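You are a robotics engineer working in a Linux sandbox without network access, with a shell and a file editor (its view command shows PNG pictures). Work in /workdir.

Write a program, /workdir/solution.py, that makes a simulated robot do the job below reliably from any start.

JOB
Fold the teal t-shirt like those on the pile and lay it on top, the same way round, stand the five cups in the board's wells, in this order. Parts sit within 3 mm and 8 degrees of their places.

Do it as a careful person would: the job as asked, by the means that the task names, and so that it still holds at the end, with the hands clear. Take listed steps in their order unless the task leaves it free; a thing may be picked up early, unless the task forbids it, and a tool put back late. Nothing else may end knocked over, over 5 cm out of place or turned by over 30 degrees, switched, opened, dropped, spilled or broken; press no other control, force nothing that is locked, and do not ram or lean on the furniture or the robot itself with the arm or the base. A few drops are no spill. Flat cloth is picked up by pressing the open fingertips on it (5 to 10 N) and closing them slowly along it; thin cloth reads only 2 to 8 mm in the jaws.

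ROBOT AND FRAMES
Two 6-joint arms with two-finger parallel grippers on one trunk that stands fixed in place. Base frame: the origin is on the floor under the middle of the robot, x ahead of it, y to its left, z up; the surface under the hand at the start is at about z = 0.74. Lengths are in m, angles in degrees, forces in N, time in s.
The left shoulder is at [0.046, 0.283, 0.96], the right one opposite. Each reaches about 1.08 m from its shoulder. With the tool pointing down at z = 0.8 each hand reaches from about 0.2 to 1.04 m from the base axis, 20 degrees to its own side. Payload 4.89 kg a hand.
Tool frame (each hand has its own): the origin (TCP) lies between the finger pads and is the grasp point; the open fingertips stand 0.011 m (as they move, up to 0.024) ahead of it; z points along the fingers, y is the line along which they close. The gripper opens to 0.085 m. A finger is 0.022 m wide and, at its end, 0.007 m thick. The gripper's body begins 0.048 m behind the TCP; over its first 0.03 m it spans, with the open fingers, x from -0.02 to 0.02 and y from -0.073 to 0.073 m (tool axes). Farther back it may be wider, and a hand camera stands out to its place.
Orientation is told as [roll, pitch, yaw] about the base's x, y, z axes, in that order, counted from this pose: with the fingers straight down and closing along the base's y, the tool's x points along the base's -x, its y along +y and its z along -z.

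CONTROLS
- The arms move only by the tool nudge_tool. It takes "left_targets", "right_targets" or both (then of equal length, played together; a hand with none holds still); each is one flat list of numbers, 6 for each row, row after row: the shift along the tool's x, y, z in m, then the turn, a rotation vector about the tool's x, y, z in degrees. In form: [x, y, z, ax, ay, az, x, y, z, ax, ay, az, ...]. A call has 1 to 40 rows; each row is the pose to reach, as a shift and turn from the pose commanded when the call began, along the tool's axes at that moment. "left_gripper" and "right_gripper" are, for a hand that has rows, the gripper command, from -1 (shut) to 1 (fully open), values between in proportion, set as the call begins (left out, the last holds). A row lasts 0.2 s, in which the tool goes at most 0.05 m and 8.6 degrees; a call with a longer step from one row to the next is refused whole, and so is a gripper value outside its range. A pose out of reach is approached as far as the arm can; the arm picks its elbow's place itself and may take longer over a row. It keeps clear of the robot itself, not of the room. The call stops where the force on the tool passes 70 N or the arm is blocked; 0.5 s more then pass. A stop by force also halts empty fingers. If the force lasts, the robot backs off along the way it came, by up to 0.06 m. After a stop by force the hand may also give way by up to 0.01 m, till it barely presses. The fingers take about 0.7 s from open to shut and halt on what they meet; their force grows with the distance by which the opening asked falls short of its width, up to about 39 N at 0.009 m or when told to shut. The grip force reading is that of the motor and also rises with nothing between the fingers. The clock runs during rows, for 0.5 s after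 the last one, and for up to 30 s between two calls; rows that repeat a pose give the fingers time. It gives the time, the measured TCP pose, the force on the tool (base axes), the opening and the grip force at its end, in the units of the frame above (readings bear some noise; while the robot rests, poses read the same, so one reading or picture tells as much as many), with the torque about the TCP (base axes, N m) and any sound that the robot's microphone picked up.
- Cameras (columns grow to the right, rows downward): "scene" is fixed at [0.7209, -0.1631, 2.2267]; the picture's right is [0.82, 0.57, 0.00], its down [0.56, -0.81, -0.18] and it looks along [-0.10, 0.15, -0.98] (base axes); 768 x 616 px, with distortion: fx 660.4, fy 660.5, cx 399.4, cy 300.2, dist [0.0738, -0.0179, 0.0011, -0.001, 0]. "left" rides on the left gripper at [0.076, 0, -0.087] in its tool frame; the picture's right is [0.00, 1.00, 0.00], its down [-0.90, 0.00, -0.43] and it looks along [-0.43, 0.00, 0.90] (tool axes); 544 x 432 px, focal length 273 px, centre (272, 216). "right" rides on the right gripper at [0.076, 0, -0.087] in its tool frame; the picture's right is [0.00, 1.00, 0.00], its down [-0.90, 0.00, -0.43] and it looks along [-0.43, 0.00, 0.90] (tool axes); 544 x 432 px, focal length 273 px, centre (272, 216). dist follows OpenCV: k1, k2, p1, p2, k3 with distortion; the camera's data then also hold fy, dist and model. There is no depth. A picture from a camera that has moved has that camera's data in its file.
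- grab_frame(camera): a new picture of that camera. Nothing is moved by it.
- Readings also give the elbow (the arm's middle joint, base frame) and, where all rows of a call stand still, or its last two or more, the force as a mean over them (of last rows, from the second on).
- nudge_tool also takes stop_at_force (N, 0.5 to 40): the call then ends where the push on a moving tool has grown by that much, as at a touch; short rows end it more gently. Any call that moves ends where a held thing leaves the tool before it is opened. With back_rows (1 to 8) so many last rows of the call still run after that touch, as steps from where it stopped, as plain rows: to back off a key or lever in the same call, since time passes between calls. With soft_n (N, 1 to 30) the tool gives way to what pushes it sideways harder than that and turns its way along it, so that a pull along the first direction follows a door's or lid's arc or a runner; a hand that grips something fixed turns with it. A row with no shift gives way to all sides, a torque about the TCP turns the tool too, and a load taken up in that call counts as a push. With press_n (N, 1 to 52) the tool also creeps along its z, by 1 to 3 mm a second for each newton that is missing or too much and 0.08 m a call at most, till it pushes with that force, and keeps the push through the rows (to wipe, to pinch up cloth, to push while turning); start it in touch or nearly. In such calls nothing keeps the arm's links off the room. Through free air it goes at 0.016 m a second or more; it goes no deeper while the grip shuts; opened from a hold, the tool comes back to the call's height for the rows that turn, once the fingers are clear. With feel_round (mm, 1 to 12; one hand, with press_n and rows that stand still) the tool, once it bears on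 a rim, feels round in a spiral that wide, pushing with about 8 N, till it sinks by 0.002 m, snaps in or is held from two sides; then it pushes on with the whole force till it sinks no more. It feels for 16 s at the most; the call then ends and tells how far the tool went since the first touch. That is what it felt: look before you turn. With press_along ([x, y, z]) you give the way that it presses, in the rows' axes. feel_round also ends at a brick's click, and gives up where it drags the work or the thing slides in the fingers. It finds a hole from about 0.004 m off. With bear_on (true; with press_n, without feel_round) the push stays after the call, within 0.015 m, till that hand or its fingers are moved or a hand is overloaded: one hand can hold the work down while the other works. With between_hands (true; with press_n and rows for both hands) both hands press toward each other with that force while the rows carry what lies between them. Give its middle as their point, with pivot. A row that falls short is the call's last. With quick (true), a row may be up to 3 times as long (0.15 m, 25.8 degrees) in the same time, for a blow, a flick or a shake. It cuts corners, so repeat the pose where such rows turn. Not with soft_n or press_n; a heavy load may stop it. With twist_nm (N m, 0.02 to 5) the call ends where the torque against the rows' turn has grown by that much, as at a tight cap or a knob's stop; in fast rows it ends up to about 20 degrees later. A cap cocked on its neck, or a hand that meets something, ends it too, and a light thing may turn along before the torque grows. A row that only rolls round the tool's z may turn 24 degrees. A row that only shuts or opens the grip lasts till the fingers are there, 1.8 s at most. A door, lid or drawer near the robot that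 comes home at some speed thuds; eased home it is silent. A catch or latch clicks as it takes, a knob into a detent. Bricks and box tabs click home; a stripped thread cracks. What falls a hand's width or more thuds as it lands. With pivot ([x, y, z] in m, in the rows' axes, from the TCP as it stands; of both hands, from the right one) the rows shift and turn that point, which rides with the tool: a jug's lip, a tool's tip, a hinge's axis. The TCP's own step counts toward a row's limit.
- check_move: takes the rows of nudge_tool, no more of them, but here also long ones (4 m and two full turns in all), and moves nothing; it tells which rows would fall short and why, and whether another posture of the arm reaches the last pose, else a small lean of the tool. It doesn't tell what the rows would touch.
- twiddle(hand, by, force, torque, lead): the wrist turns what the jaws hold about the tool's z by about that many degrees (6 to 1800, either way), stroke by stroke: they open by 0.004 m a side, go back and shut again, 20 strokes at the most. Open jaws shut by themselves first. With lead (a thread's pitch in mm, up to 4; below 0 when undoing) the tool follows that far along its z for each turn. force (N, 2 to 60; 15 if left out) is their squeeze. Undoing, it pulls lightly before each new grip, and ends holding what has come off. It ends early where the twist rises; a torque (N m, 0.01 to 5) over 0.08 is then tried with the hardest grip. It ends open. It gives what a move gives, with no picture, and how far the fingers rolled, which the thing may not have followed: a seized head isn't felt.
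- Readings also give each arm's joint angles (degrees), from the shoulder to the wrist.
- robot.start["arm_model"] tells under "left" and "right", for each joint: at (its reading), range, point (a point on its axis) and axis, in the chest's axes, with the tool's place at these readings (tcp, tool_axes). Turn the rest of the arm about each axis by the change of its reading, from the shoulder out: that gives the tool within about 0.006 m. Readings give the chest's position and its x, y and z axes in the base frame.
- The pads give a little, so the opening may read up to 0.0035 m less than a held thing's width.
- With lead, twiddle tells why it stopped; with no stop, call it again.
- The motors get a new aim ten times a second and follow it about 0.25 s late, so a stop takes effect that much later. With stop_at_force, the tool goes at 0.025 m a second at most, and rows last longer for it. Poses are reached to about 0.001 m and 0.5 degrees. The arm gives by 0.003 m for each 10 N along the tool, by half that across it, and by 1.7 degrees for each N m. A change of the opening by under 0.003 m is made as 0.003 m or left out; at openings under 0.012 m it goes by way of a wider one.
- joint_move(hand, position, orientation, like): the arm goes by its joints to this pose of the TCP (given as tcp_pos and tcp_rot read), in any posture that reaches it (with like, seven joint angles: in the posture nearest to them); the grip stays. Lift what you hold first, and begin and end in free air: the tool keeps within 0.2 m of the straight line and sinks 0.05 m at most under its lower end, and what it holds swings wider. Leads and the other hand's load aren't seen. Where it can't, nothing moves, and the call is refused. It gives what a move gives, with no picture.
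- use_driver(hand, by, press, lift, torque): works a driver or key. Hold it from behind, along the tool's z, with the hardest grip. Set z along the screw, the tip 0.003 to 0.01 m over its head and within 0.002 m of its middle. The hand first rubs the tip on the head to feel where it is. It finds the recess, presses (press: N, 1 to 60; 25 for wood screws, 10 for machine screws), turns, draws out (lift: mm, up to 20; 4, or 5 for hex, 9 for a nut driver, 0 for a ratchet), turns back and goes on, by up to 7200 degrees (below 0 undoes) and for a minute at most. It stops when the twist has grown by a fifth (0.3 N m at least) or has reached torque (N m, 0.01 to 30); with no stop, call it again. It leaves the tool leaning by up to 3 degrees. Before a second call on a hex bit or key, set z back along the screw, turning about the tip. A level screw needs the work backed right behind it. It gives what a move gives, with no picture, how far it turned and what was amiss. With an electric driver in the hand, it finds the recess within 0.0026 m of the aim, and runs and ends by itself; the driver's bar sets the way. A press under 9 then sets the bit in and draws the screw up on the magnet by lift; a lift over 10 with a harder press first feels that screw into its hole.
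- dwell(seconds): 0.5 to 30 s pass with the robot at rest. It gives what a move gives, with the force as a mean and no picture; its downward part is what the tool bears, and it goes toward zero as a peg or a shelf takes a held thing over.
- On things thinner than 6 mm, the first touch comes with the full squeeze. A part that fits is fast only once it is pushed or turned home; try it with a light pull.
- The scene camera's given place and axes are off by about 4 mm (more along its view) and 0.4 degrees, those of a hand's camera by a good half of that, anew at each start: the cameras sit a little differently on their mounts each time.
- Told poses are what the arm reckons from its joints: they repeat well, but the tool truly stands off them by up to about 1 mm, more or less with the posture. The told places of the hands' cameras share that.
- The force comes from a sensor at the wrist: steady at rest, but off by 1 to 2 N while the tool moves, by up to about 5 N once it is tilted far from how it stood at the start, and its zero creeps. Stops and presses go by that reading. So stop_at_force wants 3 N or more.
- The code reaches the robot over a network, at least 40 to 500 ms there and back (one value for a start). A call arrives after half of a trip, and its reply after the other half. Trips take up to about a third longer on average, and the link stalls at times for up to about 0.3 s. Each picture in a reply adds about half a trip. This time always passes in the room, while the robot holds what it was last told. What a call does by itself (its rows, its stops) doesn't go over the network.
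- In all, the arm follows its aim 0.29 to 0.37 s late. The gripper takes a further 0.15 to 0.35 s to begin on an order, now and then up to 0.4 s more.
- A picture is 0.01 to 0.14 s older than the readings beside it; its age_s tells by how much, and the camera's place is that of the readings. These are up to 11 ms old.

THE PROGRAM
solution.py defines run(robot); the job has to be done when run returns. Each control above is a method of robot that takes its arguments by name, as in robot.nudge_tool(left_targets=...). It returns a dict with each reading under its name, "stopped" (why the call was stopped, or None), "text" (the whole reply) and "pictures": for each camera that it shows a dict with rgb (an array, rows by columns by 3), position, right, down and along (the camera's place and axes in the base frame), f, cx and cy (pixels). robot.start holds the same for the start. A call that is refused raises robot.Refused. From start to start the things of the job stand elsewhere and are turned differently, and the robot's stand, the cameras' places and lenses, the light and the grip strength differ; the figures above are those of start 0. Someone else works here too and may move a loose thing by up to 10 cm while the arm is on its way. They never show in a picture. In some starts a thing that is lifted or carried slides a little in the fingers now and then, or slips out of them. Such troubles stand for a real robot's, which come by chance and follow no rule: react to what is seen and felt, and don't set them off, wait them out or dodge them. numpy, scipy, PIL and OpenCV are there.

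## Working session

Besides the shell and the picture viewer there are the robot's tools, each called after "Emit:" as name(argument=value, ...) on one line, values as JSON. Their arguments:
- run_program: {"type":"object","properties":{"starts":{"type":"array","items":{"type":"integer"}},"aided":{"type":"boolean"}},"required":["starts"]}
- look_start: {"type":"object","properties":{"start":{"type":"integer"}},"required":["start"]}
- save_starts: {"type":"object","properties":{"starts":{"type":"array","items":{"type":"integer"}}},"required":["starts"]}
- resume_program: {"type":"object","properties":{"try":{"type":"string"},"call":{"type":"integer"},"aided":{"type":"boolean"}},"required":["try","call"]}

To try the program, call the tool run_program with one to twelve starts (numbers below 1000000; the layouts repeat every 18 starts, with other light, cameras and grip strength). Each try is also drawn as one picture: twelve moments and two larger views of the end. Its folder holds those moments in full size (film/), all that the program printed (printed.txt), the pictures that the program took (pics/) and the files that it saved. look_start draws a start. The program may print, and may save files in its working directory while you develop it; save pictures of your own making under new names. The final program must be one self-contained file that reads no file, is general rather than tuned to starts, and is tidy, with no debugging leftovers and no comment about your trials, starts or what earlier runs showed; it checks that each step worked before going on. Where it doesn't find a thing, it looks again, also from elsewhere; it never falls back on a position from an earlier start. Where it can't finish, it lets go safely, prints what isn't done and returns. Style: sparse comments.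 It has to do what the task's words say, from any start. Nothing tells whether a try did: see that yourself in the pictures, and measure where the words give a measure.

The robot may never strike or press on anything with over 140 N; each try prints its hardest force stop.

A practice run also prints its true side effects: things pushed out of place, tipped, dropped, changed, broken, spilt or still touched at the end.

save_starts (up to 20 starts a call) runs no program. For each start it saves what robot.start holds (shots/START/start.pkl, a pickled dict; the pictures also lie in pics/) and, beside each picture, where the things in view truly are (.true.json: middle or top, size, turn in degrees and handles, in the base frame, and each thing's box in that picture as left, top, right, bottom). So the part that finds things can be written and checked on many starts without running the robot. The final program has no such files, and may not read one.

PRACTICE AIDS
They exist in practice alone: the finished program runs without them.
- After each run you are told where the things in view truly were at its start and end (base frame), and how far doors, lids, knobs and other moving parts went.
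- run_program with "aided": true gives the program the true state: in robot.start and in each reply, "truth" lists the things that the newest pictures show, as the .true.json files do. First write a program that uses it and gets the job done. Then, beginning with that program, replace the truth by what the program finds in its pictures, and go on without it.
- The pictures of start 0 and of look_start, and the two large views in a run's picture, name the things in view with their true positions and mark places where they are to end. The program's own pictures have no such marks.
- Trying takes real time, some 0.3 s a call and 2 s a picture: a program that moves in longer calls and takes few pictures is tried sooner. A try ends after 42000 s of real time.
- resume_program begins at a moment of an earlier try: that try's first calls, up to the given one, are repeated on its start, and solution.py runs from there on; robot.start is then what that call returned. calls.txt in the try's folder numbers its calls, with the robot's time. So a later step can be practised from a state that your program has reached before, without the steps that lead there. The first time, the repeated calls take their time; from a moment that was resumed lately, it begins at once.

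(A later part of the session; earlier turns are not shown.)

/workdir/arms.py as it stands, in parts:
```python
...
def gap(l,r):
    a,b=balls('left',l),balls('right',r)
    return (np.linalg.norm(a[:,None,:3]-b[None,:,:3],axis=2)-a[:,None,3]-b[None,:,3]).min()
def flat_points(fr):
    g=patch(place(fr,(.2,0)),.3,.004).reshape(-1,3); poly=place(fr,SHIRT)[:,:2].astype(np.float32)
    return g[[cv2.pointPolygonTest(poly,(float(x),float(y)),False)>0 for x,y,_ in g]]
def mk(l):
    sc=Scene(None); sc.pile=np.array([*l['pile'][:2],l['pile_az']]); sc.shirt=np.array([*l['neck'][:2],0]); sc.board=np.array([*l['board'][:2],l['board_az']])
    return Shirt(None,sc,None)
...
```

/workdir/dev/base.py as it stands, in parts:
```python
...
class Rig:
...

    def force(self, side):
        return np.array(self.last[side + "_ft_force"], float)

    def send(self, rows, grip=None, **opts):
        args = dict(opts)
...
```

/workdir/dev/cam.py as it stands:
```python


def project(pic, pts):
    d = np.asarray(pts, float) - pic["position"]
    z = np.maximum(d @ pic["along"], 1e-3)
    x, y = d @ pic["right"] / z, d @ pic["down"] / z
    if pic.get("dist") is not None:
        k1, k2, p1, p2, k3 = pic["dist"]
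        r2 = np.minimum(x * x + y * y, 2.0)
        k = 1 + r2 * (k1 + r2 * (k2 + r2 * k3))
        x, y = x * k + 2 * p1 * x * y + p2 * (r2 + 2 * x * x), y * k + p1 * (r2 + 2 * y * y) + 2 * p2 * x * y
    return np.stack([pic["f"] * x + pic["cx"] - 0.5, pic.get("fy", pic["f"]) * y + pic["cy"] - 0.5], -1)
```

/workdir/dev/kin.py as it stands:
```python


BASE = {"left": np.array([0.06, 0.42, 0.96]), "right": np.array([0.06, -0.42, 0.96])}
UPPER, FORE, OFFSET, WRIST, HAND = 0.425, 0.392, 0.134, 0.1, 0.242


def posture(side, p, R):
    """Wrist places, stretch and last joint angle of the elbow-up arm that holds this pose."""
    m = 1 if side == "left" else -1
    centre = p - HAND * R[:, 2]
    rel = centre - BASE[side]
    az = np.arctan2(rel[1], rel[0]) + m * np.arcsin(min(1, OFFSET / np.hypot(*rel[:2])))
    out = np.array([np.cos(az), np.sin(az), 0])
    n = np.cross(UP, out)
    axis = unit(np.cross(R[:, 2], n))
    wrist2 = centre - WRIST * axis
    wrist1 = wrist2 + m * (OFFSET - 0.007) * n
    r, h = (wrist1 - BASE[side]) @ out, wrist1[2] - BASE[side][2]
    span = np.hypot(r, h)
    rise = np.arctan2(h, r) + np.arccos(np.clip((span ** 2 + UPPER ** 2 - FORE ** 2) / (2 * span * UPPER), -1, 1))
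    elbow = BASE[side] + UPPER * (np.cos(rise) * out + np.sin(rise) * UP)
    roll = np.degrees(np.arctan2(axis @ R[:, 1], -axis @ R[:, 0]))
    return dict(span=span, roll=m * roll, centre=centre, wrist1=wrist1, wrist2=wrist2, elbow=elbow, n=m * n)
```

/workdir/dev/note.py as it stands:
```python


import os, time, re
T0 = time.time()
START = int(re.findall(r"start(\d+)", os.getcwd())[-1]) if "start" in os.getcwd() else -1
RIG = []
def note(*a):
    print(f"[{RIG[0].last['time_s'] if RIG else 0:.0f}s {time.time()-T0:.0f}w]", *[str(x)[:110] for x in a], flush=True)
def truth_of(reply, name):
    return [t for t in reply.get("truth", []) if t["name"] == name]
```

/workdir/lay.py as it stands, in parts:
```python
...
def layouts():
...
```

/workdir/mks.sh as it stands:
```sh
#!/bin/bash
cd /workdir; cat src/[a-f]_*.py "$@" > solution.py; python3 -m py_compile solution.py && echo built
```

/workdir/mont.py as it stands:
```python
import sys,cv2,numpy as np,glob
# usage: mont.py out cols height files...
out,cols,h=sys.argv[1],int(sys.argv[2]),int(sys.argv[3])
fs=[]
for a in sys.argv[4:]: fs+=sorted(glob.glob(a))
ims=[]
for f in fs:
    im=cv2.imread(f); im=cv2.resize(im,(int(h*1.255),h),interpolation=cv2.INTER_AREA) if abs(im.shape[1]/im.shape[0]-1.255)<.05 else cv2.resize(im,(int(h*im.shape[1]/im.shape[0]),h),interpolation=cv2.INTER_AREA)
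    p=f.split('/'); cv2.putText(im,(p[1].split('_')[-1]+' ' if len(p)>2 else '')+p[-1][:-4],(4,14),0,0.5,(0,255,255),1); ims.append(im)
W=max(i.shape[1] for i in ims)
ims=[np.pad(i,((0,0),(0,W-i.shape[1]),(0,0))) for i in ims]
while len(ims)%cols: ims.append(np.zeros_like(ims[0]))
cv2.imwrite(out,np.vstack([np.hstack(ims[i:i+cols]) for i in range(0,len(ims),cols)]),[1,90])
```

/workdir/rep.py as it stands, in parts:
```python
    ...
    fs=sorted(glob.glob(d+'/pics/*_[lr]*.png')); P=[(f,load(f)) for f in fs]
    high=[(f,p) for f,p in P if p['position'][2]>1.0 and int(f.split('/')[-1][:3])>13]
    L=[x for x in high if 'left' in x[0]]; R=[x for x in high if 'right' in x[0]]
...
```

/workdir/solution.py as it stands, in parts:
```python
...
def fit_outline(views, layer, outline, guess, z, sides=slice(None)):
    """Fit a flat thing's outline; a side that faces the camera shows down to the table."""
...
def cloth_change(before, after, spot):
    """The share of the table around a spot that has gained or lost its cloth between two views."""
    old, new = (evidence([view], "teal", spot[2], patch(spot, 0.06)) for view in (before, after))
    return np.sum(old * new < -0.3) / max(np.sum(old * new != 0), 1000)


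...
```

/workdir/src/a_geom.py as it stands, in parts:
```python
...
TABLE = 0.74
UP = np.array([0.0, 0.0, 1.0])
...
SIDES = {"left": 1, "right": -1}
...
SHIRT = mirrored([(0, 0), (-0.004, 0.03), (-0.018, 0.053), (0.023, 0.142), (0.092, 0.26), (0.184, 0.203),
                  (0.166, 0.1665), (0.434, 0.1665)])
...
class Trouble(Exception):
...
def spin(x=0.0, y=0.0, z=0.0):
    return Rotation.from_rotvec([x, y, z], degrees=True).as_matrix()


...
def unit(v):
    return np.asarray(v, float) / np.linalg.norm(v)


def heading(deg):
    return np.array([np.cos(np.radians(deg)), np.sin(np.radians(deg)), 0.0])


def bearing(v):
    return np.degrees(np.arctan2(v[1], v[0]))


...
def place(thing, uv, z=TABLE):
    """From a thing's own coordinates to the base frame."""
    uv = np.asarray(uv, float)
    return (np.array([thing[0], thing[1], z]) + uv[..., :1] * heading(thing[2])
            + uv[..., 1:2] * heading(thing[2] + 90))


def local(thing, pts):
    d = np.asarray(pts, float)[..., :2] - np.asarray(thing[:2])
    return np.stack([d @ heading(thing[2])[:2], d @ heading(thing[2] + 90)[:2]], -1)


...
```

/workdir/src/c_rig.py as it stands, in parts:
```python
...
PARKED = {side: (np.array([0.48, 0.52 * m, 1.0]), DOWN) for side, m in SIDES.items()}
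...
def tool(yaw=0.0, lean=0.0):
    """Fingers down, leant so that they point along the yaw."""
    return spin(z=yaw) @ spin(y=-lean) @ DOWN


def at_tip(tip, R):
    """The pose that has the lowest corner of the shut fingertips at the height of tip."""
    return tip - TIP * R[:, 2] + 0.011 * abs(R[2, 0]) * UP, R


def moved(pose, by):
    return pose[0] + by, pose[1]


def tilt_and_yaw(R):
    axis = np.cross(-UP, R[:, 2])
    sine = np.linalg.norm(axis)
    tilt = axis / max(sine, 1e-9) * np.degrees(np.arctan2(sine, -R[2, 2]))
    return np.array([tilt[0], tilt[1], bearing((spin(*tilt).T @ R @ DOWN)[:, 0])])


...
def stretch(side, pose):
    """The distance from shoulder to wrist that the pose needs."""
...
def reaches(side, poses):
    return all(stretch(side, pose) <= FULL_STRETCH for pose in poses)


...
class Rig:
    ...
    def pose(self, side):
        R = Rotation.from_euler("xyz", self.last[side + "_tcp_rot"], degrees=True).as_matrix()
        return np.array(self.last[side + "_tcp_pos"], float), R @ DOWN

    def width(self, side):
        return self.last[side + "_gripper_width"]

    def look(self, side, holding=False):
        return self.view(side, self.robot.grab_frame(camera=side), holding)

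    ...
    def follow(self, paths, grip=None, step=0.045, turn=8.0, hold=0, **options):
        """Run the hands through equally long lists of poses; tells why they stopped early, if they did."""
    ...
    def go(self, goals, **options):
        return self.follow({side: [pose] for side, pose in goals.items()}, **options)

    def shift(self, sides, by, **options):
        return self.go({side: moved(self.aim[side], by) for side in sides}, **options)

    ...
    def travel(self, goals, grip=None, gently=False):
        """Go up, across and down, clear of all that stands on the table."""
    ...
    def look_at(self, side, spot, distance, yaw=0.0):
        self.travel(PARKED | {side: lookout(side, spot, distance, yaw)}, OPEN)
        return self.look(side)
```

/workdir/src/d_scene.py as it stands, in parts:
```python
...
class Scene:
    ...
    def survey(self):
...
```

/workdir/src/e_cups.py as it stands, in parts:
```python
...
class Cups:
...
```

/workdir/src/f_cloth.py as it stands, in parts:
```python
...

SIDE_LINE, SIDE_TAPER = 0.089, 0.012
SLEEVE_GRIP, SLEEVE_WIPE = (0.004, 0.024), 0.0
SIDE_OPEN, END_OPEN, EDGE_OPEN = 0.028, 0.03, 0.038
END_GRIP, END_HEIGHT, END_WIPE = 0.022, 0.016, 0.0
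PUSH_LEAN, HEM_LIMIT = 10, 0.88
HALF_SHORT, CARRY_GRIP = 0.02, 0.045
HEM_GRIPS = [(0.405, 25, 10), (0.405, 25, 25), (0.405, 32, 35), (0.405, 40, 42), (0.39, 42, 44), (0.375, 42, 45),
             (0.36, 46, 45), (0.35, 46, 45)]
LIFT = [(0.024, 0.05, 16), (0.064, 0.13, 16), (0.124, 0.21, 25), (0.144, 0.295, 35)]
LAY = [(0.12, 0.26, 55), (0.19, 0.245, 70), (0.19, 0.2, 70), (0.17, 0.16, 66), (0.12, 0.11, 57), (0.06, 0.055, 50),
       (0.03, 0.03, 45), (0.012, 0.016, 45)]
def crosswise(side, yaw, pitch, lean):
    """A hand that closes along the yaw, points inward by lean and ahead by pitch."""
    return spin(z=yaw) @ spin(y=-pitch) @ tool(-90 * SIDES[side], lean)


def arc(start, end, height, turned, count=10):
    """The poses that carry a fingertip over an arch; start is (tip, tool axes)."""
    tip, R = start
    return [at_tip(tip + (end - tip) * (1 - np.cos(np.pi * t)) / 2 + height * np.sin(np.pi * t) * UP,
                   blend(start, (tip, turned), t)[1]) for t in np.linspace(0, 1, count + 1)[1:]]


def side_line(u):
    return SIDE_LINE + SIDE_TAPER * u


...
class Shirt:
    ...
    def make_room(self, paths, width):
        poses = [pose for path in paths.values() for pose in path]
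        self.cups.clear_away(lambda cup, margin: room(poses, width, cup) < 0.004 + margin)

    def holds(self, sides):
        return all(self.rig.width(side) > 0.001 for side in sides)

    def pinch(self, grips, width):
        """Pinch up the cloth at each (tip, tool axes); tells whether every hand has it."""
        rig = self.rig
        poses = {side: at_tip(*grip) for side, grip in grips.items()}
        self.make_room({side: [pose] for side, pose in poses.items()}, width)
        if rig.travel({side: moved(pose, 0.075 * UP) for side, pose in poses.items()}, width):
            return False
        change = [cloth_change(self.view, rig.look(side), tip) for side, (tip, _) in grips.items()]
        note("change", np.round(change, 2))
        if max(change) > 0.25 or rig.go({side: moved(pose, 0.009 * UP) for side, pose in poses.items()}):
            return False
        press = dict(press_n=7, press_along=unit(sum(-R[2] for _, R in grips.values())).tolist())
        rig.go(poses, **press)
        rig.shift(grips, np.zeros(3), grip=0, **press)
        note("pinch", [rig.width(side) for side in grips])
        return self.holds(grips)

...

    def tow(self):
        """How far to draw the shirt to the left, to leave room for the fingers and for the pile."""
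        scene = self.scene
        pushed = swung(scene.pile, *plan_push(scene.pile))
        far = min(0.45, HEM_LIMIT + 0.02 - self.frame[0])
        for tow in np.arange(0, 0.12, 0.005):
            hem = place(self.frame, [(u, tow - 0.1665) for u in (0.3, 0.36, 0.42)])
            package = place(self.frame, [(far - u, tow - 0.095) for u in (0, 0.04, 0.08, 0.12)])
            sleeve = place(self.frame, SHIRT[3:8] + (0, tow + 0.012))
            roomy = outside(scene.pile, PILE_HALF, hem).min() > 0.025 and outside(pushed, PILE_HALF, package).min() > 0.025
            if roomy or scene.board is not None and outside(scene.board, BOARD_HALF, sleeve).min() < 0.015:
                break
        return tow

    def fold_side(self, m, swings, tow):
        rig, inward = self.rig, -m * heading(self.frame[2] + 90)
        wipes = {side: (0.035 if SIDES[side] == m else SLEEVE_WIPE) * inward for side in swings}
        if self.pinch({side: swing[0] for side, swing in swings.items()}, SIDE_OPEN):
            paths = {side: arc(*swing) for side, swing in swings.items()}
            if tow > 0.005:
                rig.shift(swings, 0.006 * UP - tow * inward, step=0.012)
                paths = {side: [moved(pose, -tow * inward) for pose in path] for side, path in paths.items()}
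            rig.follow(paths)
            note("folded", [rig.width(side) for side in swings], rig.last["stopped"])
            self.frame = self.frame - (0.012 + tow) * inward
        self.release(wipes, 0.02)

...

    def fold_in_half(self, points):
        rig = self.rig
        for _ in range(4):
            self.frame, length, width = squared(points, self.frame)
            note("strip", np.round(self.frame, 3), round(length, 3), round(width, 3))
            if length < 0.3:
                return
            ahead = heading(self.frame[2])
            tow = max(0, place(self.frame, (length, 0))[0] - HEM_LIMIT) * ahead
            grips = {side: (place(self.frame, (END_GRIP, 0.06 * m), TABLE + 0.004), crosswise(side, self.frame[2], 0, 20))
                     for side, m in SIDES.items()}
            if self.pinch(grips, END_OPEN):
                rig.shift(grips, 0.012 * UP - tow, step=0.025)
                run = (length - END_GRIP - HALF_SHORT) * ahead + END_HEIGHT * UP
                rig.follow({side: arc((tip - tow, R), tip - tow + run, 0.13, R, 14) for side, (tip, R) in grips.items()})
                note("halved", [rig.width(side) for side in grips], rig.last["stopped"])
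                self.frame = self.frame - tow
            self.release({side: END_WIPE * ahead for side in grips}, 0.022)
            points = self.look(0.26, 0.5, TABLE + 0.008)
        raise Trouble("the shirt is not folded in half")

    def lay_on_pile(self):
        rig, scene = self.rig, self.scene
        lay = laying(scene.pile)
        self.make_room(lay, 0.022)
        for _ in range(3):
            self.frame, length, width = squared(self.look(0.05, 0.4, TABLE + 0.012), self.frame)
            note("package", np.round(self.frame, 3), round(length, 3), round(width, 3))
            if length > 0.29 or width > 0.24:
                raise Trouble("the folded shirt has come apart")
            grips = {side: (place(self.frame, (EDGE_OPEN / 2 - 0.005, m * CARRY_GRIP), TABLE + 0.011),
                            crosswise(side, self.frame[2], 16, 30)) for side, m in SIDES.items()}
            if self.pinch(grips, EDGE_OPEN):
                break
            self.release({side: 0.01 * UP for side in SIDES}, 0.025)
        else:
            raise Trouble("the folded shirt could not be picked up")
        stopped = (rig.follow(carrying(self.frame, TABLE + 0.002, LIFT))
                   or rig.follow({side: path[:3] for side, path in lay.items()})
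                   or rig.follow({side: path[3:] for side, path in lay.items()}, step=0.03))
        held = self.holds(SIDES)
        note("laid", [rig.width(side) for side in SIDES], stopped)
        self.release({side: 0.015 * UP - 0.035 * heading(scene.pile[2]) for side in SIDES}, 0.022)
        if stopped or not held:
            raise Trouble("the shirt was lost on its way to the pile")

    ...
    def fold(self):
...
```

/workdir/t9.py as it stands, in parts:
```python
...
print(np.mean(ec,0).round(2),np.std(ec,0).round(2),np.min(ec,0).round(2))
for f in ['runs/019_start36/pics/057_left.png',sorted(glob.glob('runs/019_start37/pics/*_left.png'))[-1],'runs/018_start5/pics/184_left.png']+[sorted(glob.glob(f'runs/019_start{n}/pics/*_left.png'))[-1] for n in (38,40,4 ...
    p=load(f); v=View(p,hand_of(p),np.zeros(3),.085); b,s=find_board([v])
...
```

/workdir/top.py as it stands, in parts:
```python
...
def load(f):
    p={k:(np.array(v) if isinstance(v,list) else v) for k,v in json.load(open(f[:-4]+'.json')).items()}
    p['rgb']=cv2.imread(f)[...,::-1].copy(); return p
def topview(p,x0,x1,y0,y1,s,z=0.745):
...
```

View /workdir/v/a.jpg

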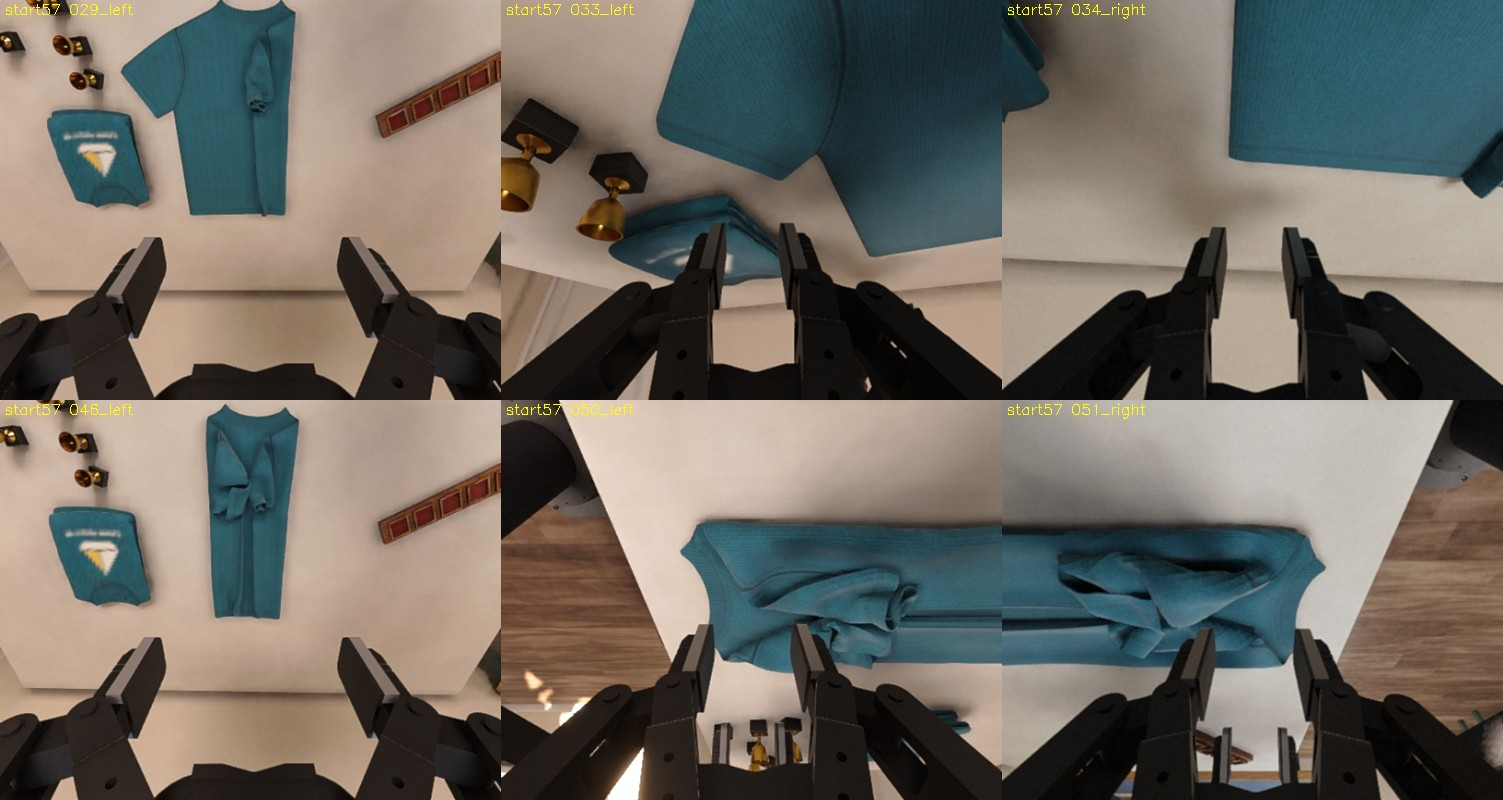

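```bash
cd /workdir && cp src/f_cloth.py dev/f_cloth_v1.py && python3 - <<'EOF'
import re
s=open('src/f_cloth.py').read()
head_old=s[s.index('SIDE_LINE, SIDE_TAPER'):s.index('LIFT = ')]
s=s.replace(head_old,'''SIDE_LINE, SIDE_TAPER = 0.089, 0.012
SLEEVE_INSET, SLEEVE_RUN, SLEEVE_SLANT, SLEEVE_ROLL, SLEEVE_WIPE = 0.024, 0.1, 20, 30, 0.035
SIDE_OPEN, END_OPEN, EDGE_OPEN = 0.028, 0.04, 0.038
END_GRIP, END_HEIGHT, END_WIPE = 0.044, 0.021, 0.04
SIDE_ROLL, SHOULDER_U, SIDE_WIPE = 20, 0.08, 0.03
PUSH_LEAN, HEM_LIMIT, NECK_LIMIT = 10, 0.88, 0.53
HALF_SHORT, CARRY_GRIP = 0.006, 0.045
HEM_GRIPS = [(0.405, 20, 0), (0.405, 26, 10), (0.405, 32, 10), (0.395, 36, 15), (0.38, 40, 20), (0.36, 44, 25)]
TORSO, RIGHT_HALF = [0, 1, 2, 6, 7, 8, 12, 13, 14], [0, 1, 7, 8, 12, 13, 14]
''')
a=s.index('    def pinch(self'); b=s.index('    def tow(self')
s=s[:a]+'''    def press(self, grips, width):
        """Set the open fingertips on the cloth at each (tip, tool axes); gives the options that keep the push."""
        rig = self.rig
        poses = {side: at_tip(*grip) for side, grip in grips.items()}
        self.make_room({side: [pose] for side, pose in poses.items()}, width)
        if rig.travel(PARKED | {side: moved(pose, 0.075 * UP) for side, pose in poses.items()}, width):
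            return None
        change = [cloth_change(self.view, rig.look(side), tip) for side, (tip, _) in grips.items()]
        zero = np.array([rig.force(side)[2] for side in grips])
        if max(change) > 0.25 or rig.go({side: moved(pose, 0.009 * UP) for side, pose in poses.items()}):
            note("change", np.round(change, 2), rig.last["stopped"])
            return None
        push = dict(press_n=7.5 + zero.mean(), press_along=unit(sum(-R[2] for _, R in grips.values())).tolist())
        rig.go(poses, **push)
        log = [zero.round(1).tolist()]
        for _ in range(3):
            log.append([round(rig.force(side)[2], 1) for side in grips])
            if min([rig.force(side)[2] for side in grips] - zero) > 5:
                break
            rig.shift(grips, np.zeros(3), hold=2, **push)
        note("press", str(log).replace("np.float64", ""), [round(1000 * float(rig.pose(s)[0][2] - poses[s][0][2]), 1) for s in grips])
        return push

    def pinch(self, grips, width):
        push = self.press(grips, width)
        if push:
            self.rig.shift(grips, np.zeros(3), grip=0, **push)
            note("pinch", [self.rig.width(side) for side in grips], [round(float(self.rig.force(side)[2]), 1) for side in grips])
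            if self.holds(grips):
                return True
            self.rig.shift(grips, 0.003 * UP, grip=width + 0.01, hold=1)
        return False

    def release(self, wipes, width):
        """Open the fingers a little and draw each hand off the cloth."""
        self.rig.grip(wipes, width)
        self.rig.go({side: moved(self.rig.aim[side], wipe) for side, wipe in wipes.items()}, step=0.012)

    def swing(self, m, uv, run, yaws, lean, roll, slant=0):
        """The grip, the arch's end, its height and the turned tool that fold a point inward."""
        ahead = spin(z=self.frame[2] + m * slant)
        tip = place(self.frame, (uv[0], m * uv[1]), TABLE + 0.002)
        turned = ahead @ spin(x=m * roll) @ tool(m * yaws[1], lean)
        return (tip, ahead @ tool(m * yaws[0], lean)), tip + ahead @ (0, -m * run, 0.012), 0.35 * run + 0.003, turned

    def sleeve_swing(self, m, points):
        uv = local(self.frame, points) * (1, m)
        out = heading(90 + SLEEVE_SLANT)[:2]
        tip = max(uv[uv[:, 0] < 0.3], key=lambda p: p @ out)
        if tip[1] < 0.215 or tip[0] > 0.15:
            return {}
        grip = tip - SLEEVE_INSET * heading(105)[:2]
        return {list(SIDES)[m < 0]: self.swing(m, grip, SLEEVE_RUN, (0, 0), 0, SLEEVE_ROLL, SLEEVE_SLANT)}

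    def side_swings(self, m, points):
        """What each hand has to fold in on one side: the hem for the near arm, the shoulder for the other."""
        hem_hand, shoulder_hand = list(SIDES)[::m]
        uv = local(self.frame, points) * (1, m)

        def edge(u):
            return np.max(uv[np.abs(uv[:, 0] - u) < 0.01, 1], initial=0)

        def over(u, v, *tilt):
            return self.swing(m, (u, v - 0.017), 2 * (v - side_line(u)) - 0.066, *tilt)

        swings = {}
        if edge(SHOULDER_U) > side_line(SHOULDER_U) + 0.04:
            swings[shoulder_hand] = over(SHOULDER_U, edge(SHOULDER_U), (10, -10), 35, SIDE_ROLL)
        if edge(0.38) > side_line(0.38) + 0.04:
            for u, lean, yaw in HEM_GRIPS:
                swings[hem_hand] = over(u, edge(0.38), (0, -yaw), lean, SIDE_ROLL * (yaw == 0))
                grip, end, _, turned = swings[hem_hand]
                if reaches(hem_hand, [moved(at_tip(*grip), 0.075 * UP), at_tip(end - (0, SIDE_WIPE * m, 0), turned)]):
                    break
            note("hem", u, lean, yaw, np.round([edge(SHOULDER_U), edge(0.38)], 3))
        return swings

'''+s[b:]
a=s.index('    def fold_side(self'); b=s.index('    def fold_in_half(self')
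s=s[:a]+'''    def locate(self, sides):
        points = self.look(0.22, 0.58, TABLE + 0.004)
        frame, score = fit_outline([self.view], "teal", SHIRT, self.frame, TABLE + 0.002, sides)
        note("frame", np.round(self.frame, 3), np.round(frame, 3), round(score, 2), top_z())
        if score > 0.5:
            self.frame = frame
        return points

    def draw_near(self):
        """Slide a shirt that lies far out toward the robot, to bring its hem within easy reach."""
        way = np.clip(self.frame[0] - NECK_LIMIT, 0, 0.05) * heading(self.frame[2])
        if np.linalg.norm(way) > 0.02:
            self.locate(TORSO)
            push = self.press({side: (place(self.frame, (0.05, 0.1 * m), TABLE + 0.002), crosswise(side, self.frame[2], 0, 0))
                               for side, m in SIDES.items()}, 0.02)
            if push and not self.rig.shift(SIDES, -way, step=0.008, hold=1, **push):
                self.frame = self.frame - way

    def turn_over(self, swings, wipe, tow=0.0):
        rig, left = self.rig, heading(self.frame[2] + 90)
        if self.pinch({side: swing[0] for side, swing in swings.items()}, SIDE_OPEN):
            if tow > 0.005:
                rig.shift(swings, 0.006 * UP + tow * left, step=0.012)
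            rig.follow({side: [moved(pose, tow * left) for pose in arc(*swing)] for side, swing in swings.items()})
            note("folded", [rig.width(side) for side in swings], rig.last["stopped"], round(tow, 3))
            self.frame = self.frame + tow * left
            self.release({side: wipe * heading(bearing(end - tip)) for side, ((tip, _), end, *_) in swings.items()}, 0.02)

    def fold_sides(self):
        self.draw_near()
        points = self.locate(TORSO)
        for plan, m, wipe, sides in ((self.sleeve_swing, 1, SLEEVE_WIPE, TORSO), (self.sleeve_swing, -1, SLEEVE_WIPE, TORSO),
                                     (self.side_swings, 1, SIDE_WIPE, RIGHT_HALF), (self.side_swings, -1, SIDE_WIPE, [0, 1, 7, 13, 14])):
            for attempt in itertools.count():
                swings = plan(m, points)
                if not swings:
                    break
                if attempt == 3:
                    raise Trouble("the shirt's sides are not folded in")
                self.turn_over(swings, wipe, self.tow() if m > 0 and len(swings) == 2 else 0)
                points = self.locate(sides)
        return points

'''+s[b:]
s=s.replace("SHIRT[3:8] + (0, tow + 0.012)","SHIRT[5:8] + (0, tow + 0.012)")
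s=s.replace('''                self.frame = self.frame - tow
            self.release({side: END_WIPE * ahead for side in grips}, 0.022)
''','''                self.frame = self.frame - tow
                self.release({side: END_WIPE * ahead for side in grips}, 0.022)
''').replace('''round(length, 3), round(width, 3))
            if length < 0.3''','''round(length, 3), round(width, 3), top_z())
            if length < 0.3''').replace('''                break
            self.release({side: 0.01 * UP for side in SIDES}, 0.025)
''','''                break
''')
open('src/f_cloth.py','w').write(s)
s=open('src/c_rig.py').read()
s=s.replace('''    def look(self, side, holding''','''    def force(self, side):
        return np.array(self.last[side + "_ft_force"], float)

    def look(self, side, holding''')
open('src/c_rig.py','w').write(s)
EOF
cat >> dev/note.py <<'EOF'
TRUTH = []
def top_z():
    return TRUTH[-1] if TRUTH else None
def spy(robot):
    grab = robot.grab_frame
    class R:
        def __getattr__(s, k): return getattr(robot, k)
        def grab_frame(s, **k):
            r = grab(**k)
            TRUTH.extend(t.get("top_z") for t in truth_of(r, "teal t-shirt"))
            return r
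    return R()
EOF
cat > dev/t_cloth.py <<'EOF'
VARIANTS = {}
STOP_AFTER = "all"
def run(robot):
    robot = spy(robot)
    rig = Rig(robot); RIG.append(rig)
    scene = Scene(rig)
    scene.survey()
    scene.middle = place(scene.shirt, (0.1, 0))
    globals().update(VARIANTS.get(START, {}))
    note(VARIANTS.get(START))
    cups = Cups(rig, scene)
    shirt = Shirt(rig, scene, cups)
    try:
        if STOP_AFTER == "sides":
            shirt.fold_sides(); return
        if STOP_AFTER == "half":
            shirt.fold_in_half(shirt.fold_sides()); return
        shirt.fold()
    except Trouble as t:
        note("TROUBLE", t)
    rig.look_at("right", scene.pile, 0.36, scene.pile[2])
    p = scene.pile
    rig.travel({"right": (place(p, (0, -0.24), 0.85), tool(p[2] + 90, 35))})
    robot.grab_frame(camera="right"); print(top_z())
EOF
cat > dev/var.py <<'EOF'
STOP_AFTER = "sides"
VARIANTS[77] = dict()
VARIANTS[75] = dict(SLEEVE_SLANT=8, SLEEVE_RUN=0.095, SLEEVE_ROLL=40)
VARIANTS[84] = dict(SLEEVE_ROLL=45)
VARIANTS[86] = dict(SLEEVE_ROLL=0, SLEEVE_WIPE=0.045, SIDE_ROLL=0)
EOF
./mks.sh dev/note.py dev/t_cloth.py dev/var.py && cat > t13.py <<'EOF'
exec(open('arms.py').read().split("if __name__")[0])
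note=lambda *a:None
for k,l in layouts().items():
    sh=mk(l); sh.frame[0]-=np.clip(sh.frame[0]-.53,0,.05); row=[]; tow=sh.tow()
    for m in (1,-1):
        pts=flat_points(sh.frame); uv=local(sh.frame,pts); pts=pts[np.abs(uv[:,1])<np.where(uv[:,0]<.19,.135+.38*uv[:,0],1)]
        sw=sh.side_swings(m,pts); P={s:[moved(at_tip(*sw[s][0]),.075*UP),at_tip(*sw[s][0])]+[moved(p,np.array([0,tow*(m>0),0])) for p in arc(*sw[s])] for s in sw}
        g=[gap(a,b) for a,b in zip(P['left'],P['right'])]
        hh=list(SIDES)[m<0]
        row.append((round(float(min(g)),3),int(np.argmin(g)),round(float(max(stretch(s,p) for s in P for p in P[s])),3), round(float(np.hypot(*tilt_and_yaw(sw[hh][0][1])[:2])))))
        sh.frame=sh.frame+(0,.012+tow,0)
    print(k,round(tow,3),row)
EOF
python3 t13.py
```

```text
built
0 0.02 [(0.095, 5, 0.757, 20), (0.079, 1, 0.763, 26)]
1 0.0 [(0.099, 5, 0.745, 20), (0.1, 5, 0.751, 20)]
2 0.035 [(0.07, 2, 0.762, 26), (0.048, 0, 0.775, 32)]
3 0.0 [(0.096, 5, 0.765, 20), (0.077, 0, 0.753, 26)]
4 0.0 [(0.093, 6, 0.681, 20), (0.088, 0, 0.762, 26)]
5 0.0 [(0.096, 5, 0.721, 20), (0.104, 4, 0.778, 20)]
6 0.015 [(0.072, 2, 0.722, 26), (0.074, 0, 0.739, 26)]
7 0.0 [(0.068, 2, 0.742, 26), (0.029, 1, 0.782, 36)]
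8 0.0 [(0.073, 0, 0.728, 26), (0.073, 1, 0.732, 26)]
9 0.04 [(0.07, 2, 0.76, 26), (0.049, 0, 0.777, 32)]
10 0.025 [(0.071, 2, 0.765, 26), (0.048, 0, 0.771, 32)]
11 0.0 [(0.093, 6, 0.728, 20), (0.036, 1, 0.764, 36)]
12 0.0 [(0.07, 2, 0.757, 26), (0.049, 0, 0.781, 32)]
13 0.0 [(0.094, 6, 0.745, 20), (0.081, 0, 0.777, 26)]
14 0.095 [(0.043, 2, 0.754, 32), (0.049, 0, 0.779, 32)]
15 0.0 [(0.073, 0, 0.728, 26), (0.073, 1, 0.732, 26)]
16 0.015 [(0.072, 2, 0.721, 26), (0.074, 1, 0.738, 26)]
17 0.0 [(0.101, 4, 0.753, 20), (0.099, 5, 0.734, 20)]
```

Emit:
run_program(starts=[77,75,84,86], aided=true)

```text
start 77: the program ran to its end; ended at 96 s after 64 calls; force stops 0; side effects: none; picture: runs/022_start77/film.png
truly, at the start (base frame, m): teal t-shirt middle [0.684, 0.05, 0.742], its own corners (two of the hem, then the upper outer ends) [[0.916, 0.216, 0.742], [0.915, -0.117, 0.742], [0.569, -0.203, 0.743], [0.569, 0.302, 0.743]], the middle of its top edge [0.481, 0.05, 0.742], 100% lying open; prize board middle [0.749, 0.432, 0.75], turned -172.0 degrees; prize cup middle [0.672, -0.459, 0.771], turned -148.0 degrees; prize cup middle [0.494, -0.184, 0.771], turned -74.0 degrees; prize cup middle [0.643, -0.239, 0.771], turned 59.0 degrees; prize cup middle [0.578, -0.373, 0.771], turned -13.0 degrees; prize cup middle [0.55, -0.438, 0.771], turned 40.0 degrees; folded teal t-shirt middle [0.822, -0.303, 0.771], turned -98.0 degrees; folded teal t-shirt middle [0.815, -0.308, 0.75], turned -100.0 degrees
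truly, at the end (base frame, m): teal t-shirt middle [0.689, 0.073, 0.748], its own corners (two of the hem, then the upper outer ends) [[0.913, 0.194, 0.742], [0.908, 0.028, 0.761], [0.614, 0.02, 0.745], [0.616, 0.15, 0.759]], the middle of its top edge [0.485, 0.057, 0.742], 67% lying open; prize board middle [0.749, 0.432, 0.75], turned -172.0 degrees; prize cup middle [0.672, -0.459, 0.771], turned -148.0 degrees; prize cup middle [0.494, -0.184, 0.771], turned -74.0 degrees; prize cup middle [0.643, -0.239, 0.771], turned 59.0 degrees; prize cup middle [0.578, -0.373, 0.771], turned -13.0 degrees; prize cup middle [0.55, -0.438, 0.771], turned 40.0 degrees
[5s 13w] {}
[11s 16w] frame [0.481 0.051 0.096] [0.481 0.05  0.109] 0.73 0.748
[17s 25w] press [[1.2], [(10.3)]] [-0.1]
[23s 81w] pinch [0.0025] [8.3]
[26s 109w] folded [0.0015] None 0
[33s 134w] frame [0.481 0.05  0.109] [ 0.472  0.063 -0.266] 0.51 0.765
[40s 152w] press [[0.0], [(4.2)], [(7.6)]] [0.0]
[43s 170w] pinch [0.0015] [7.3]
[46s 191w] folded [0.0015] None 0
[52s 218w] frame [ 0.472  0.063 -0.266] [ 0.484  0.055 -0.682] 0.25 0.771
[52s 218w] hem 0.405 20 0 [0.145 0.155]
[60s 238w] press [[-0.1, 0.1], [(3.7), (3.2)], [(7.5), (6.5)]] [-0.4, -1.0]
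[62s 260w] pinch [0.0025, 0.0029] [5.6, 8.5]
[66s 295w] folded [0.0025, 0.0025] None 0.0
[73s 336w] frame [ 0.472  0.063 -0.266] [0.475 0.07  0.217] 0.53 0.782
[73s 336w] hem 0.405 20 0 [0.17  0.167]
[81s 357w] press [[1.0, 0.4], [(6.2), (4.4)], [(7.3), (8.3)]] [-0.5, -0.5]
[86s 405w] pinch [0.0025, 0.0032] [8.0, 8.1]
[89s 427w] folded [0.0025, 0.0032] None 0
[96s 459w] frame [0.475 0.07  0.217] [0.485 0.057 1.43 ] 0.43 0.782

start 75: the program ran to its end; ended at 93 s after 63 calls; force stops 0; side effects: none; picture: runs/022_start75/film.png
truly, at the start (base frame, m): teal t-shirt middle [0.734, 0.05, 0.742], its own corners (two of the hem, then the upper outer ends) [[0.966, 0.216, 0.742], [0.965, -0.117, 0.742], [0.619, -0.203, 0.743], [0.619, 0.302, 0.743]], the middle of its top edge [0.531, 0.05, 0.742], 100% lying open; prize board middle [0.67, 0.46, 0.75], turned -150.0 degrees; prize cup middle [0.523, -0.281, 0.771], turned -171.0 degrees; prize cup middle [0.642, -0.251, 0.771], turned -22.0 degrees; prize cup middle [0.58, -0.388, 0.771], turned 98.0 degrees; prize cup middle [0.588, -0.26, 0.771], turned -173.0 degrees; prize cup middle [0.615, -0.503, 0.771], turned 32.0 degrees; folded teal t-shirt middle [0.817, -0.274, 0.771], turned -89.0 degrees; folded teal t-shirt middle [0.812, -0.28, 0.75], turned -92.0 degrees
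truly, at the end (base frame, m): teal t-shirt middle [0.733, 0.061, 0.749], its own corners (two of the hem, then the upper outer ends) [[0.95, 0.136, 0.761], [0.961, -0.019, 0.752], [0.651, 0.019, 0.745], [0.649, 0.115, 0.755]], the middle of its top edge [0.533, 0.039, 0.742], 63% lying open; prize board middle [0.67, 0.46, 0.75], turned -150.0 degrees; prize cup middle [0.523, -0.281, 0.771], turned -171.0 degrees; prize cup middle [0.642, -0.251, 0.771], turned -22.0 degrees; prize cup middle [0.58, -0.388, 0.771], turned 98.0 degrees; prize cup middle [0.588, -0.26, 0.771], turned -173.0 degrees; prize cup middle [0.615, -0.503, 0.771], turned 32.0 degrees
[6s 12w] {'SLEEVE_SLANT': 8, 'SLEEVE_RUN': 0.095, 'SLEEVE_ROLL': 40}
[11s 15w] frame [0.533 0.049 0.187] [0.533 0.049 0.094] 0.81 0.748
[16s 22w] press [[0.7], [(5.8)]] [-0.1]
[22s 82w] pinch [0.002] [7.4]
[25s 105w] folded [0.002] None 0
[31s 138w] frame [0.533 0.049 0.094] [ 0.524  0.064 -0.808] 0.52 0.769
[37s 148w] press [[0.7], [(6.4)]] [0.5]
[40s 168w] pinch [0.0016] [7.7]
[43s 188w] folded [0.0004] None 0
[49s 218w] frame [ 0.524  0.064 -0.808] [0.524 0.043 1.029] 0.4 0.769
[49s 218w] hem 0.405 20 0 [0.146 0.156]
[59s 242w] press [[2.5, 0.8], [(5.3), (4.5)], [(9.2), (8.6)]] [0.2, -0.9]
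[65s 293w] pinch [0.0028, 0.0024] [10.4, 9.3]
[68s 319w] folded [0.0024, 0.0024] None 0.0
[74s 354w] frame [ 0.524  0.064 -0.808] [ 0.525  0.07  -0.426] 0.52 0.783
[74s 354w] hem 0.405 26 10 [0.168 0.166]
[82s 377w] press [[0.8, 1.3], [(5.3), (4.0)], [(9.1), (8.2)]] [-0.7, -0.2]
[84s 390w] pinch [0.0028, 0.002] [8.4, 8.5]
[86s 411w] folded [0.0028, 0.002] None 0
[93s 442w] frame [ 0.525  0.07  -0.426] [0.527 0.053 1.568] 0.5 0.782

start 84: the program ran to its end; ended at 114 s after 73 calls; force stops 0; side effects: none; picture: runs/022_start84/film.png
truly, at the start (base frame, m): teal t-shirt middle [0.834, 0.05, 0.742], its own corners (two of the hem, then the upper outer ends) [[1.066, 0.216, 0.742], [1.065, -0.117, 0.742], [0.719, -0.203, 0.743], [0.719, 0.302, 0.743]], the middle of its top edge [0.631, 0.05, 0.742], 100% lying open; prize board middle [0.77, 0.452, 0.75], turned 106.0 degrees; prize cup middle [0.622, -0.333, 0.771], turned -151.0 degrees; prize cup middle [0.635, -0.404, 0.771], turned -166.0 degrees; prize cup middle [0.701, -0.475, 0.771], turned 112.0 degrees; prize cup middle [0.678, -0.303, 0.771], turned 93.0 degrees; prize cup middle [0.641, -0.218, 0.771], turned 16.0 degrees; folded teal t-shirt middle [0.887, -0.34, 0.771], turned -98.0 degrees; folded teal t-shirt middle [0.881, -0.345, 0.75], turned -100.0 degrees
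truly, at the end (base frame, m): teal t-shirt middle [0.789, 0.056, 0.749], its own corners (two of the hem, then the upper outer ends) [[1.01, 0.123, 0.76], [1.01, -0.003, 0.764], [0.715, -0.001, 0.75], [0.728, 0.109, 0.754]], the middle of its top edge [0.584, 0.045, 0.742], 60% lying open; prize board middle [0.77, 0.452, 0.75], turned 106.0 degrees; prize cup middle [0.622, -0.333, 0.771], turned -151.0 degrees; prize cup middle [0.635, -0.404, 0.771], turned -166.0 degrees; prize cup middle [0.701, -0.475, 0.771], turned 112.0 degrees; prize cup middle [0.678, -0.303, 0.771], turned 93.0 degrees; prize cup middle [0.64, -0.22, 0.771], turned 15.0 degrees
[6s 13w] {'SLEEVE_ROLL': 45}
[11s 15w] frame [ 0.634  0.051 -0.254] [ 0.636  0.05  -0.076] 0.68 0.748
[18s 23w] press [[0.5, 0.1], [(6.8), (6.4)]] [0.7, 0.2]
[24s 57w] frame [ 0.586  0.05  -0.076] [0.588 0.051 0.131] 0.59 0.748
[31s 65w] press [[0.7], [(7.5)]] [0.5]
[37s 116w] pinch [0.0025] [9.6]
[40s 140w] folded [0.002] None 0
[46s 170w] frame [0.588 0.051 0.131] [ 0.586  0.073 -1.982] 0.47 0.766
[53s 179w] press [[0.5], [(5.6)]] [0.1]
[59s 232w] pinch [0.0025] [6.7]
[62s 258w] folded [0.002] None 0
[69s 292w] frame [0.588 0.051 0.131] [ 0.588  0.066 -1.399] 0.29 0.769
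[69s 292w] hem 0.405 26 10 [0.15  0.162]
[78s 317w] press [[-1.2, 0.2], [(2.7), (3.7)], [(6.9), (7.2)]] [-0.8, -0.2]
[79s 333w] pinch [0.0027, 0.0025] [6.8, 6.3]
[82s 363w] folded [0.0027, 0.0025] None 0.0
[89s 397w] frame [0.588 0.051 0.131] [0.58  0.06  0.627] 0.67 0.78
[89s 397w] hem 0.405 32 10 [0.156 0.166]
[98s 420w] press [[0.0, -0.9], [(5.3), (2.4)], [(6.4), (6.8)]] [0.5, -1.2]
[104s 469w] pinch [0.0047, 0.0032] [6.2, 6.8]
[107s 492w] folded [0.0032, 0.0032] None 0
[114s 524w] frame [0.58  0.06  0.627] [0.588 0.049 4.401] 0.48 0.778

start 86: the program ran to its end; ended at 115 s after 74 calls; force stops 0; side effects: none; picture: runs/022_start86/film.png
truly, at the start (base frame, m): teal t-shirt middle [0.834, -0.05, 0.742], its own corners (two of the hem, then the upper outer ends) [[1.066, 0.116, 0.742], [1.065, -0.217, 0.742], [0.719, -0.303, 0.743], [0.719, 0.202, 0.743]], the middle of its top edge [0.631, -0.05, 0.742], 100% lying open; prize board middle [0.825, 0.417, 0.75], turned -136.0 degrees; prize cup middle [0.609, -0.536, 0.771], turned -117.0 degrees; prize cup middle [0.635, -0.357, 0.771], turned -172.0 degrees; prize cup middle [0.751, -0.486, 0.771], turned -144.0 degrees; prize cup middle [0.669, -0.548, 0.771], turned -170.0 degrees; prize cup middle [0.712, -0.405, 0.771], turned -97.0 degrees
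truly, at the end (base frame, m): teal t-shirt middle [0.781, 0.033, 0.748], its own corners (two of the hem, then the upper outer ends) [[0.999, 0.071, 0.75], [1.004, 0.003, 0.764], [0.719, -0.035, 0.745], [0.711, 0.09, 0.744]], the middle of its top edge [0.577, 0.023, 0.742], 55% lying open; prize board middle [0.825, 0.417, 0.75], turned -136.0 degrees; prize cup middle [0.609, -0.536, 0.771], turned -117.0 degrees; prize cup middle [0.635, -0.357, 0.771], turned -172.0 degrees; prize cup middle [0.751, -0.486, 0.771], turned -144.0 degrees; prize cup middle [0.669, -0.548, 0.771], turned -170.0 degrees; prize cup middle [0.712, -0.405, 0.771], turned -97.0 degrees
[6s 12w] {'SLEEVE_ROLL': 0, 'SLEEVE_WIPE': 0.045, 'SIDE_ROLL': 0}
[12s 15w] frame [ 0.634 -0.05   0.246] [ 0.634 -0.048  0.004] 0.79 0.748
[19s 24w] press [[-0.1, 0.5], [(7.9), (8.1)]] [0.0, 0.3]
[25s 60w] frame [ 0.584 -0.048  0.004] [ 0.586 -0.047 -0.127] 0.75 0.748
[31s 68w] press [[0.0], [(6.7)]] [-0.2]
[37s 120w] pinch [0.0032] [8.0]
[40s 145w] folded [0.0027] None 0
[47s 174w] frame [ 0.586 -0.047 -0.127] [ 0.58  -0.035 -0.857] 0.74 0.766
[54s 184w] press [[0.4], [(9.0)]] [0.0]
[56s 203w] pinch [0.0021] [7.7]
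[59s 229w] folded [0.0021] None 0
[66s 265w] frame [ 0.58  -0.035 -0.857] [ 0.577 -0.053  0.788] 0.63 0.767
[66s 265w] hem 0.405 32 10 [0.157 0.163]
[75s 293w] press [[-1.1, -1.0], [(4.0), (2.5)], [(5.2), (7.1)]] [-0.4, -1.0]
[77s 309w] pinch [0.0027, 0.0027] [5.9, 7.3]
[82s 362w] folded [0.0027, 0.0027] None 0.085
[89s 395w] frame [0.576 0.032 0.788] [0.576 0.043 0.357] 0.64 0.768
[89s 395w] hem 0.405 32 10 [0.154 0.164]
[99s 422w] press [[-0.3, -1.0], [(5.7), (2.8)], [(6.9), (6.6)]] [-0.4, -1.4]
[105s 480w] pinch [0.0032, 0.0027] [6.4, 7.2]
[108s 507w] folded [0.0032, 0.0027] None 0
[114s 543w] frame [0.576 0.043 0.357] [0.577 0.032 5.989] 0.54 0.77
```

```bash
cd /workdir && cat > rep2.py <<'EOF'
# usage: rep2.py out dirs... : top views of every high look of the left camera (after the first K)
import sys,glob,os,numpy as np,cv2
from top import load,topview
rows=[]; H=int(os.environ.get('H',330)); N=int(os.environ.get('N',4)); W=float(os.environ.get('W',.21))
for d in sys.argv[2:]:
    fs=sorted(glob.glob(d+'/pics/*_left.png')); P=[(f,load(f)) for f in fs]
    def aim(p):
        a=p['along']-0.257*p['down']; return p['position']+a*(0.75-p['position'][2])/a[2]
    big=[(f,p) for f,p in P if p['position'][2]>1.0 and int(f.split('/')[-1][:3])>11 and np.linalg.norm(aim(p)-p['position'])>.45][-N:]
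    ims=[]
    for f,p in big:
        c=aim(p); im=topview(p,c[0]-.27,c[0]+.25,c[1]-W,c[1]+W,H/.52,z=.75); ims.append(cv2.resize(im,(im.shape[1],H)))
    row=np.hstack(ims); cv2.putText(row,d.split('/')[-1],(30,14),0,.5,(255,0,0),1); rows.append(row)
Wd=max(r.shape[1] for r in rows)
cv2.imwrite(sys.argv[1],np.vstack([np.pad(r,((0,0),(0,Wd-r.shape[1]),(0,0))) for r in rows]),[1,88])
EOF
python3 rep2.py v/a.jpg runs/022_start77 runs/022_start75 runs/022_start84 runs/022_start86
```

```text
(no output)
```

View /workdir/v/a.jpg

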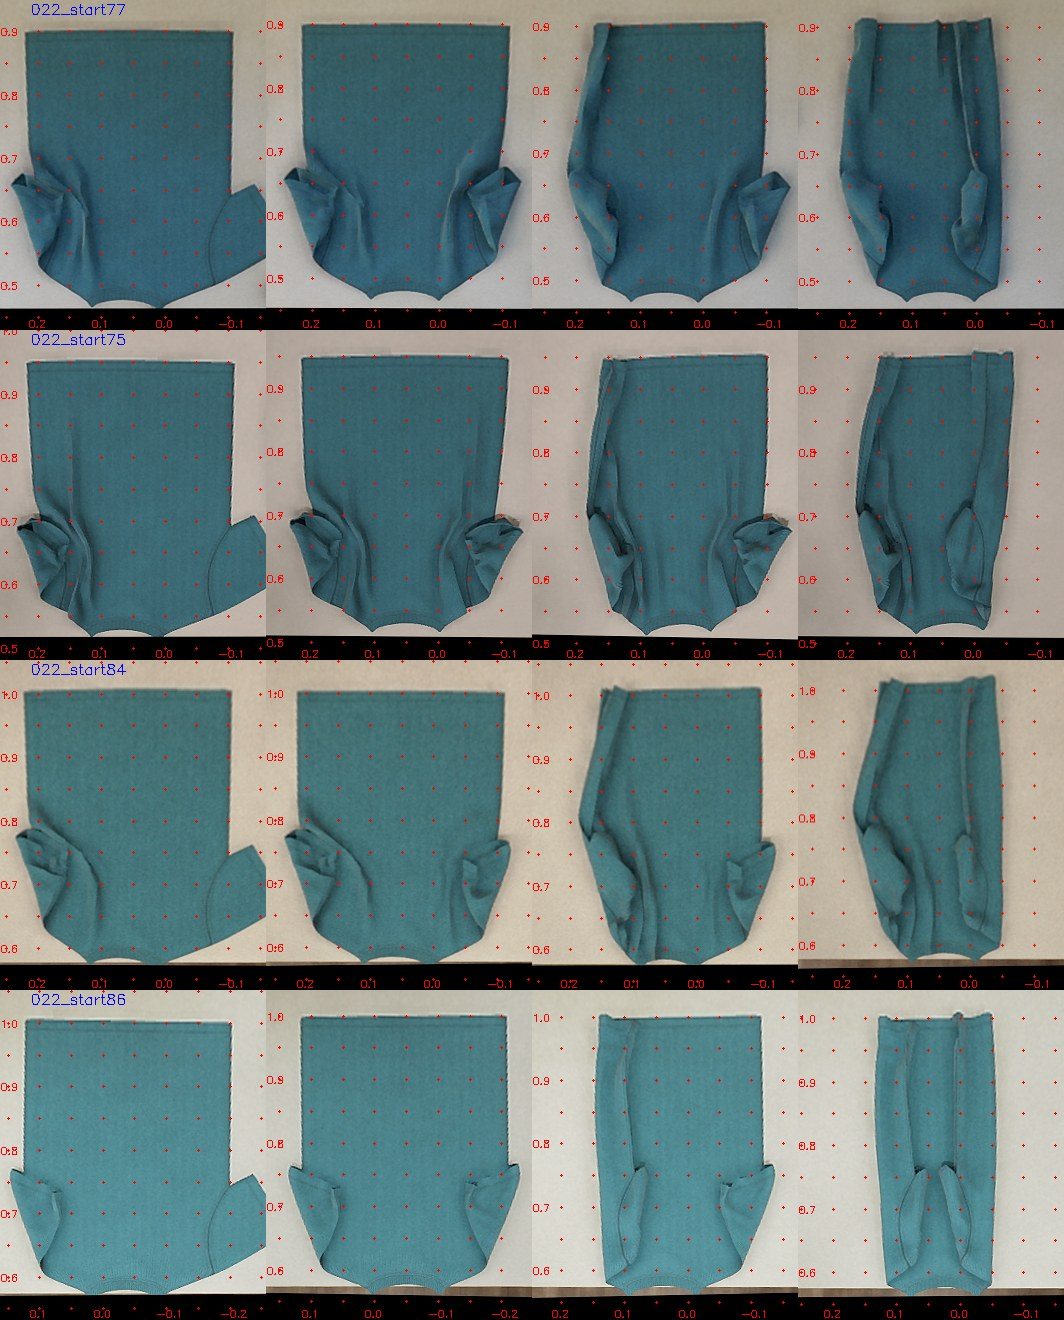

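```bash
cd /workdir; ls runs/022_start86/pics/*.png | xargs -n1 basename | tr '\n' ' '; F=($(ls runs/022_start86/pics/*.png | tail -8)); python3 mont.py v/a.jpg 3 420 ${F[2]} ${F[3]} ${F[4]} ${F[5]} ${F[6]} ${F[7]}
```

```text
000_left.png 000_right.png 000_scene.png 002_left.png 003_right.png 005_left.png 006_right.png 009_left.png 010_right.png 013_left.png 016_left.png 017_right.png 025_left.png 028_left.png 040_left.png 044_right.png 055_left.png 059_right.png 060_left.png 074_left.png 078_left.png 079_right.png 091_left.png 
```

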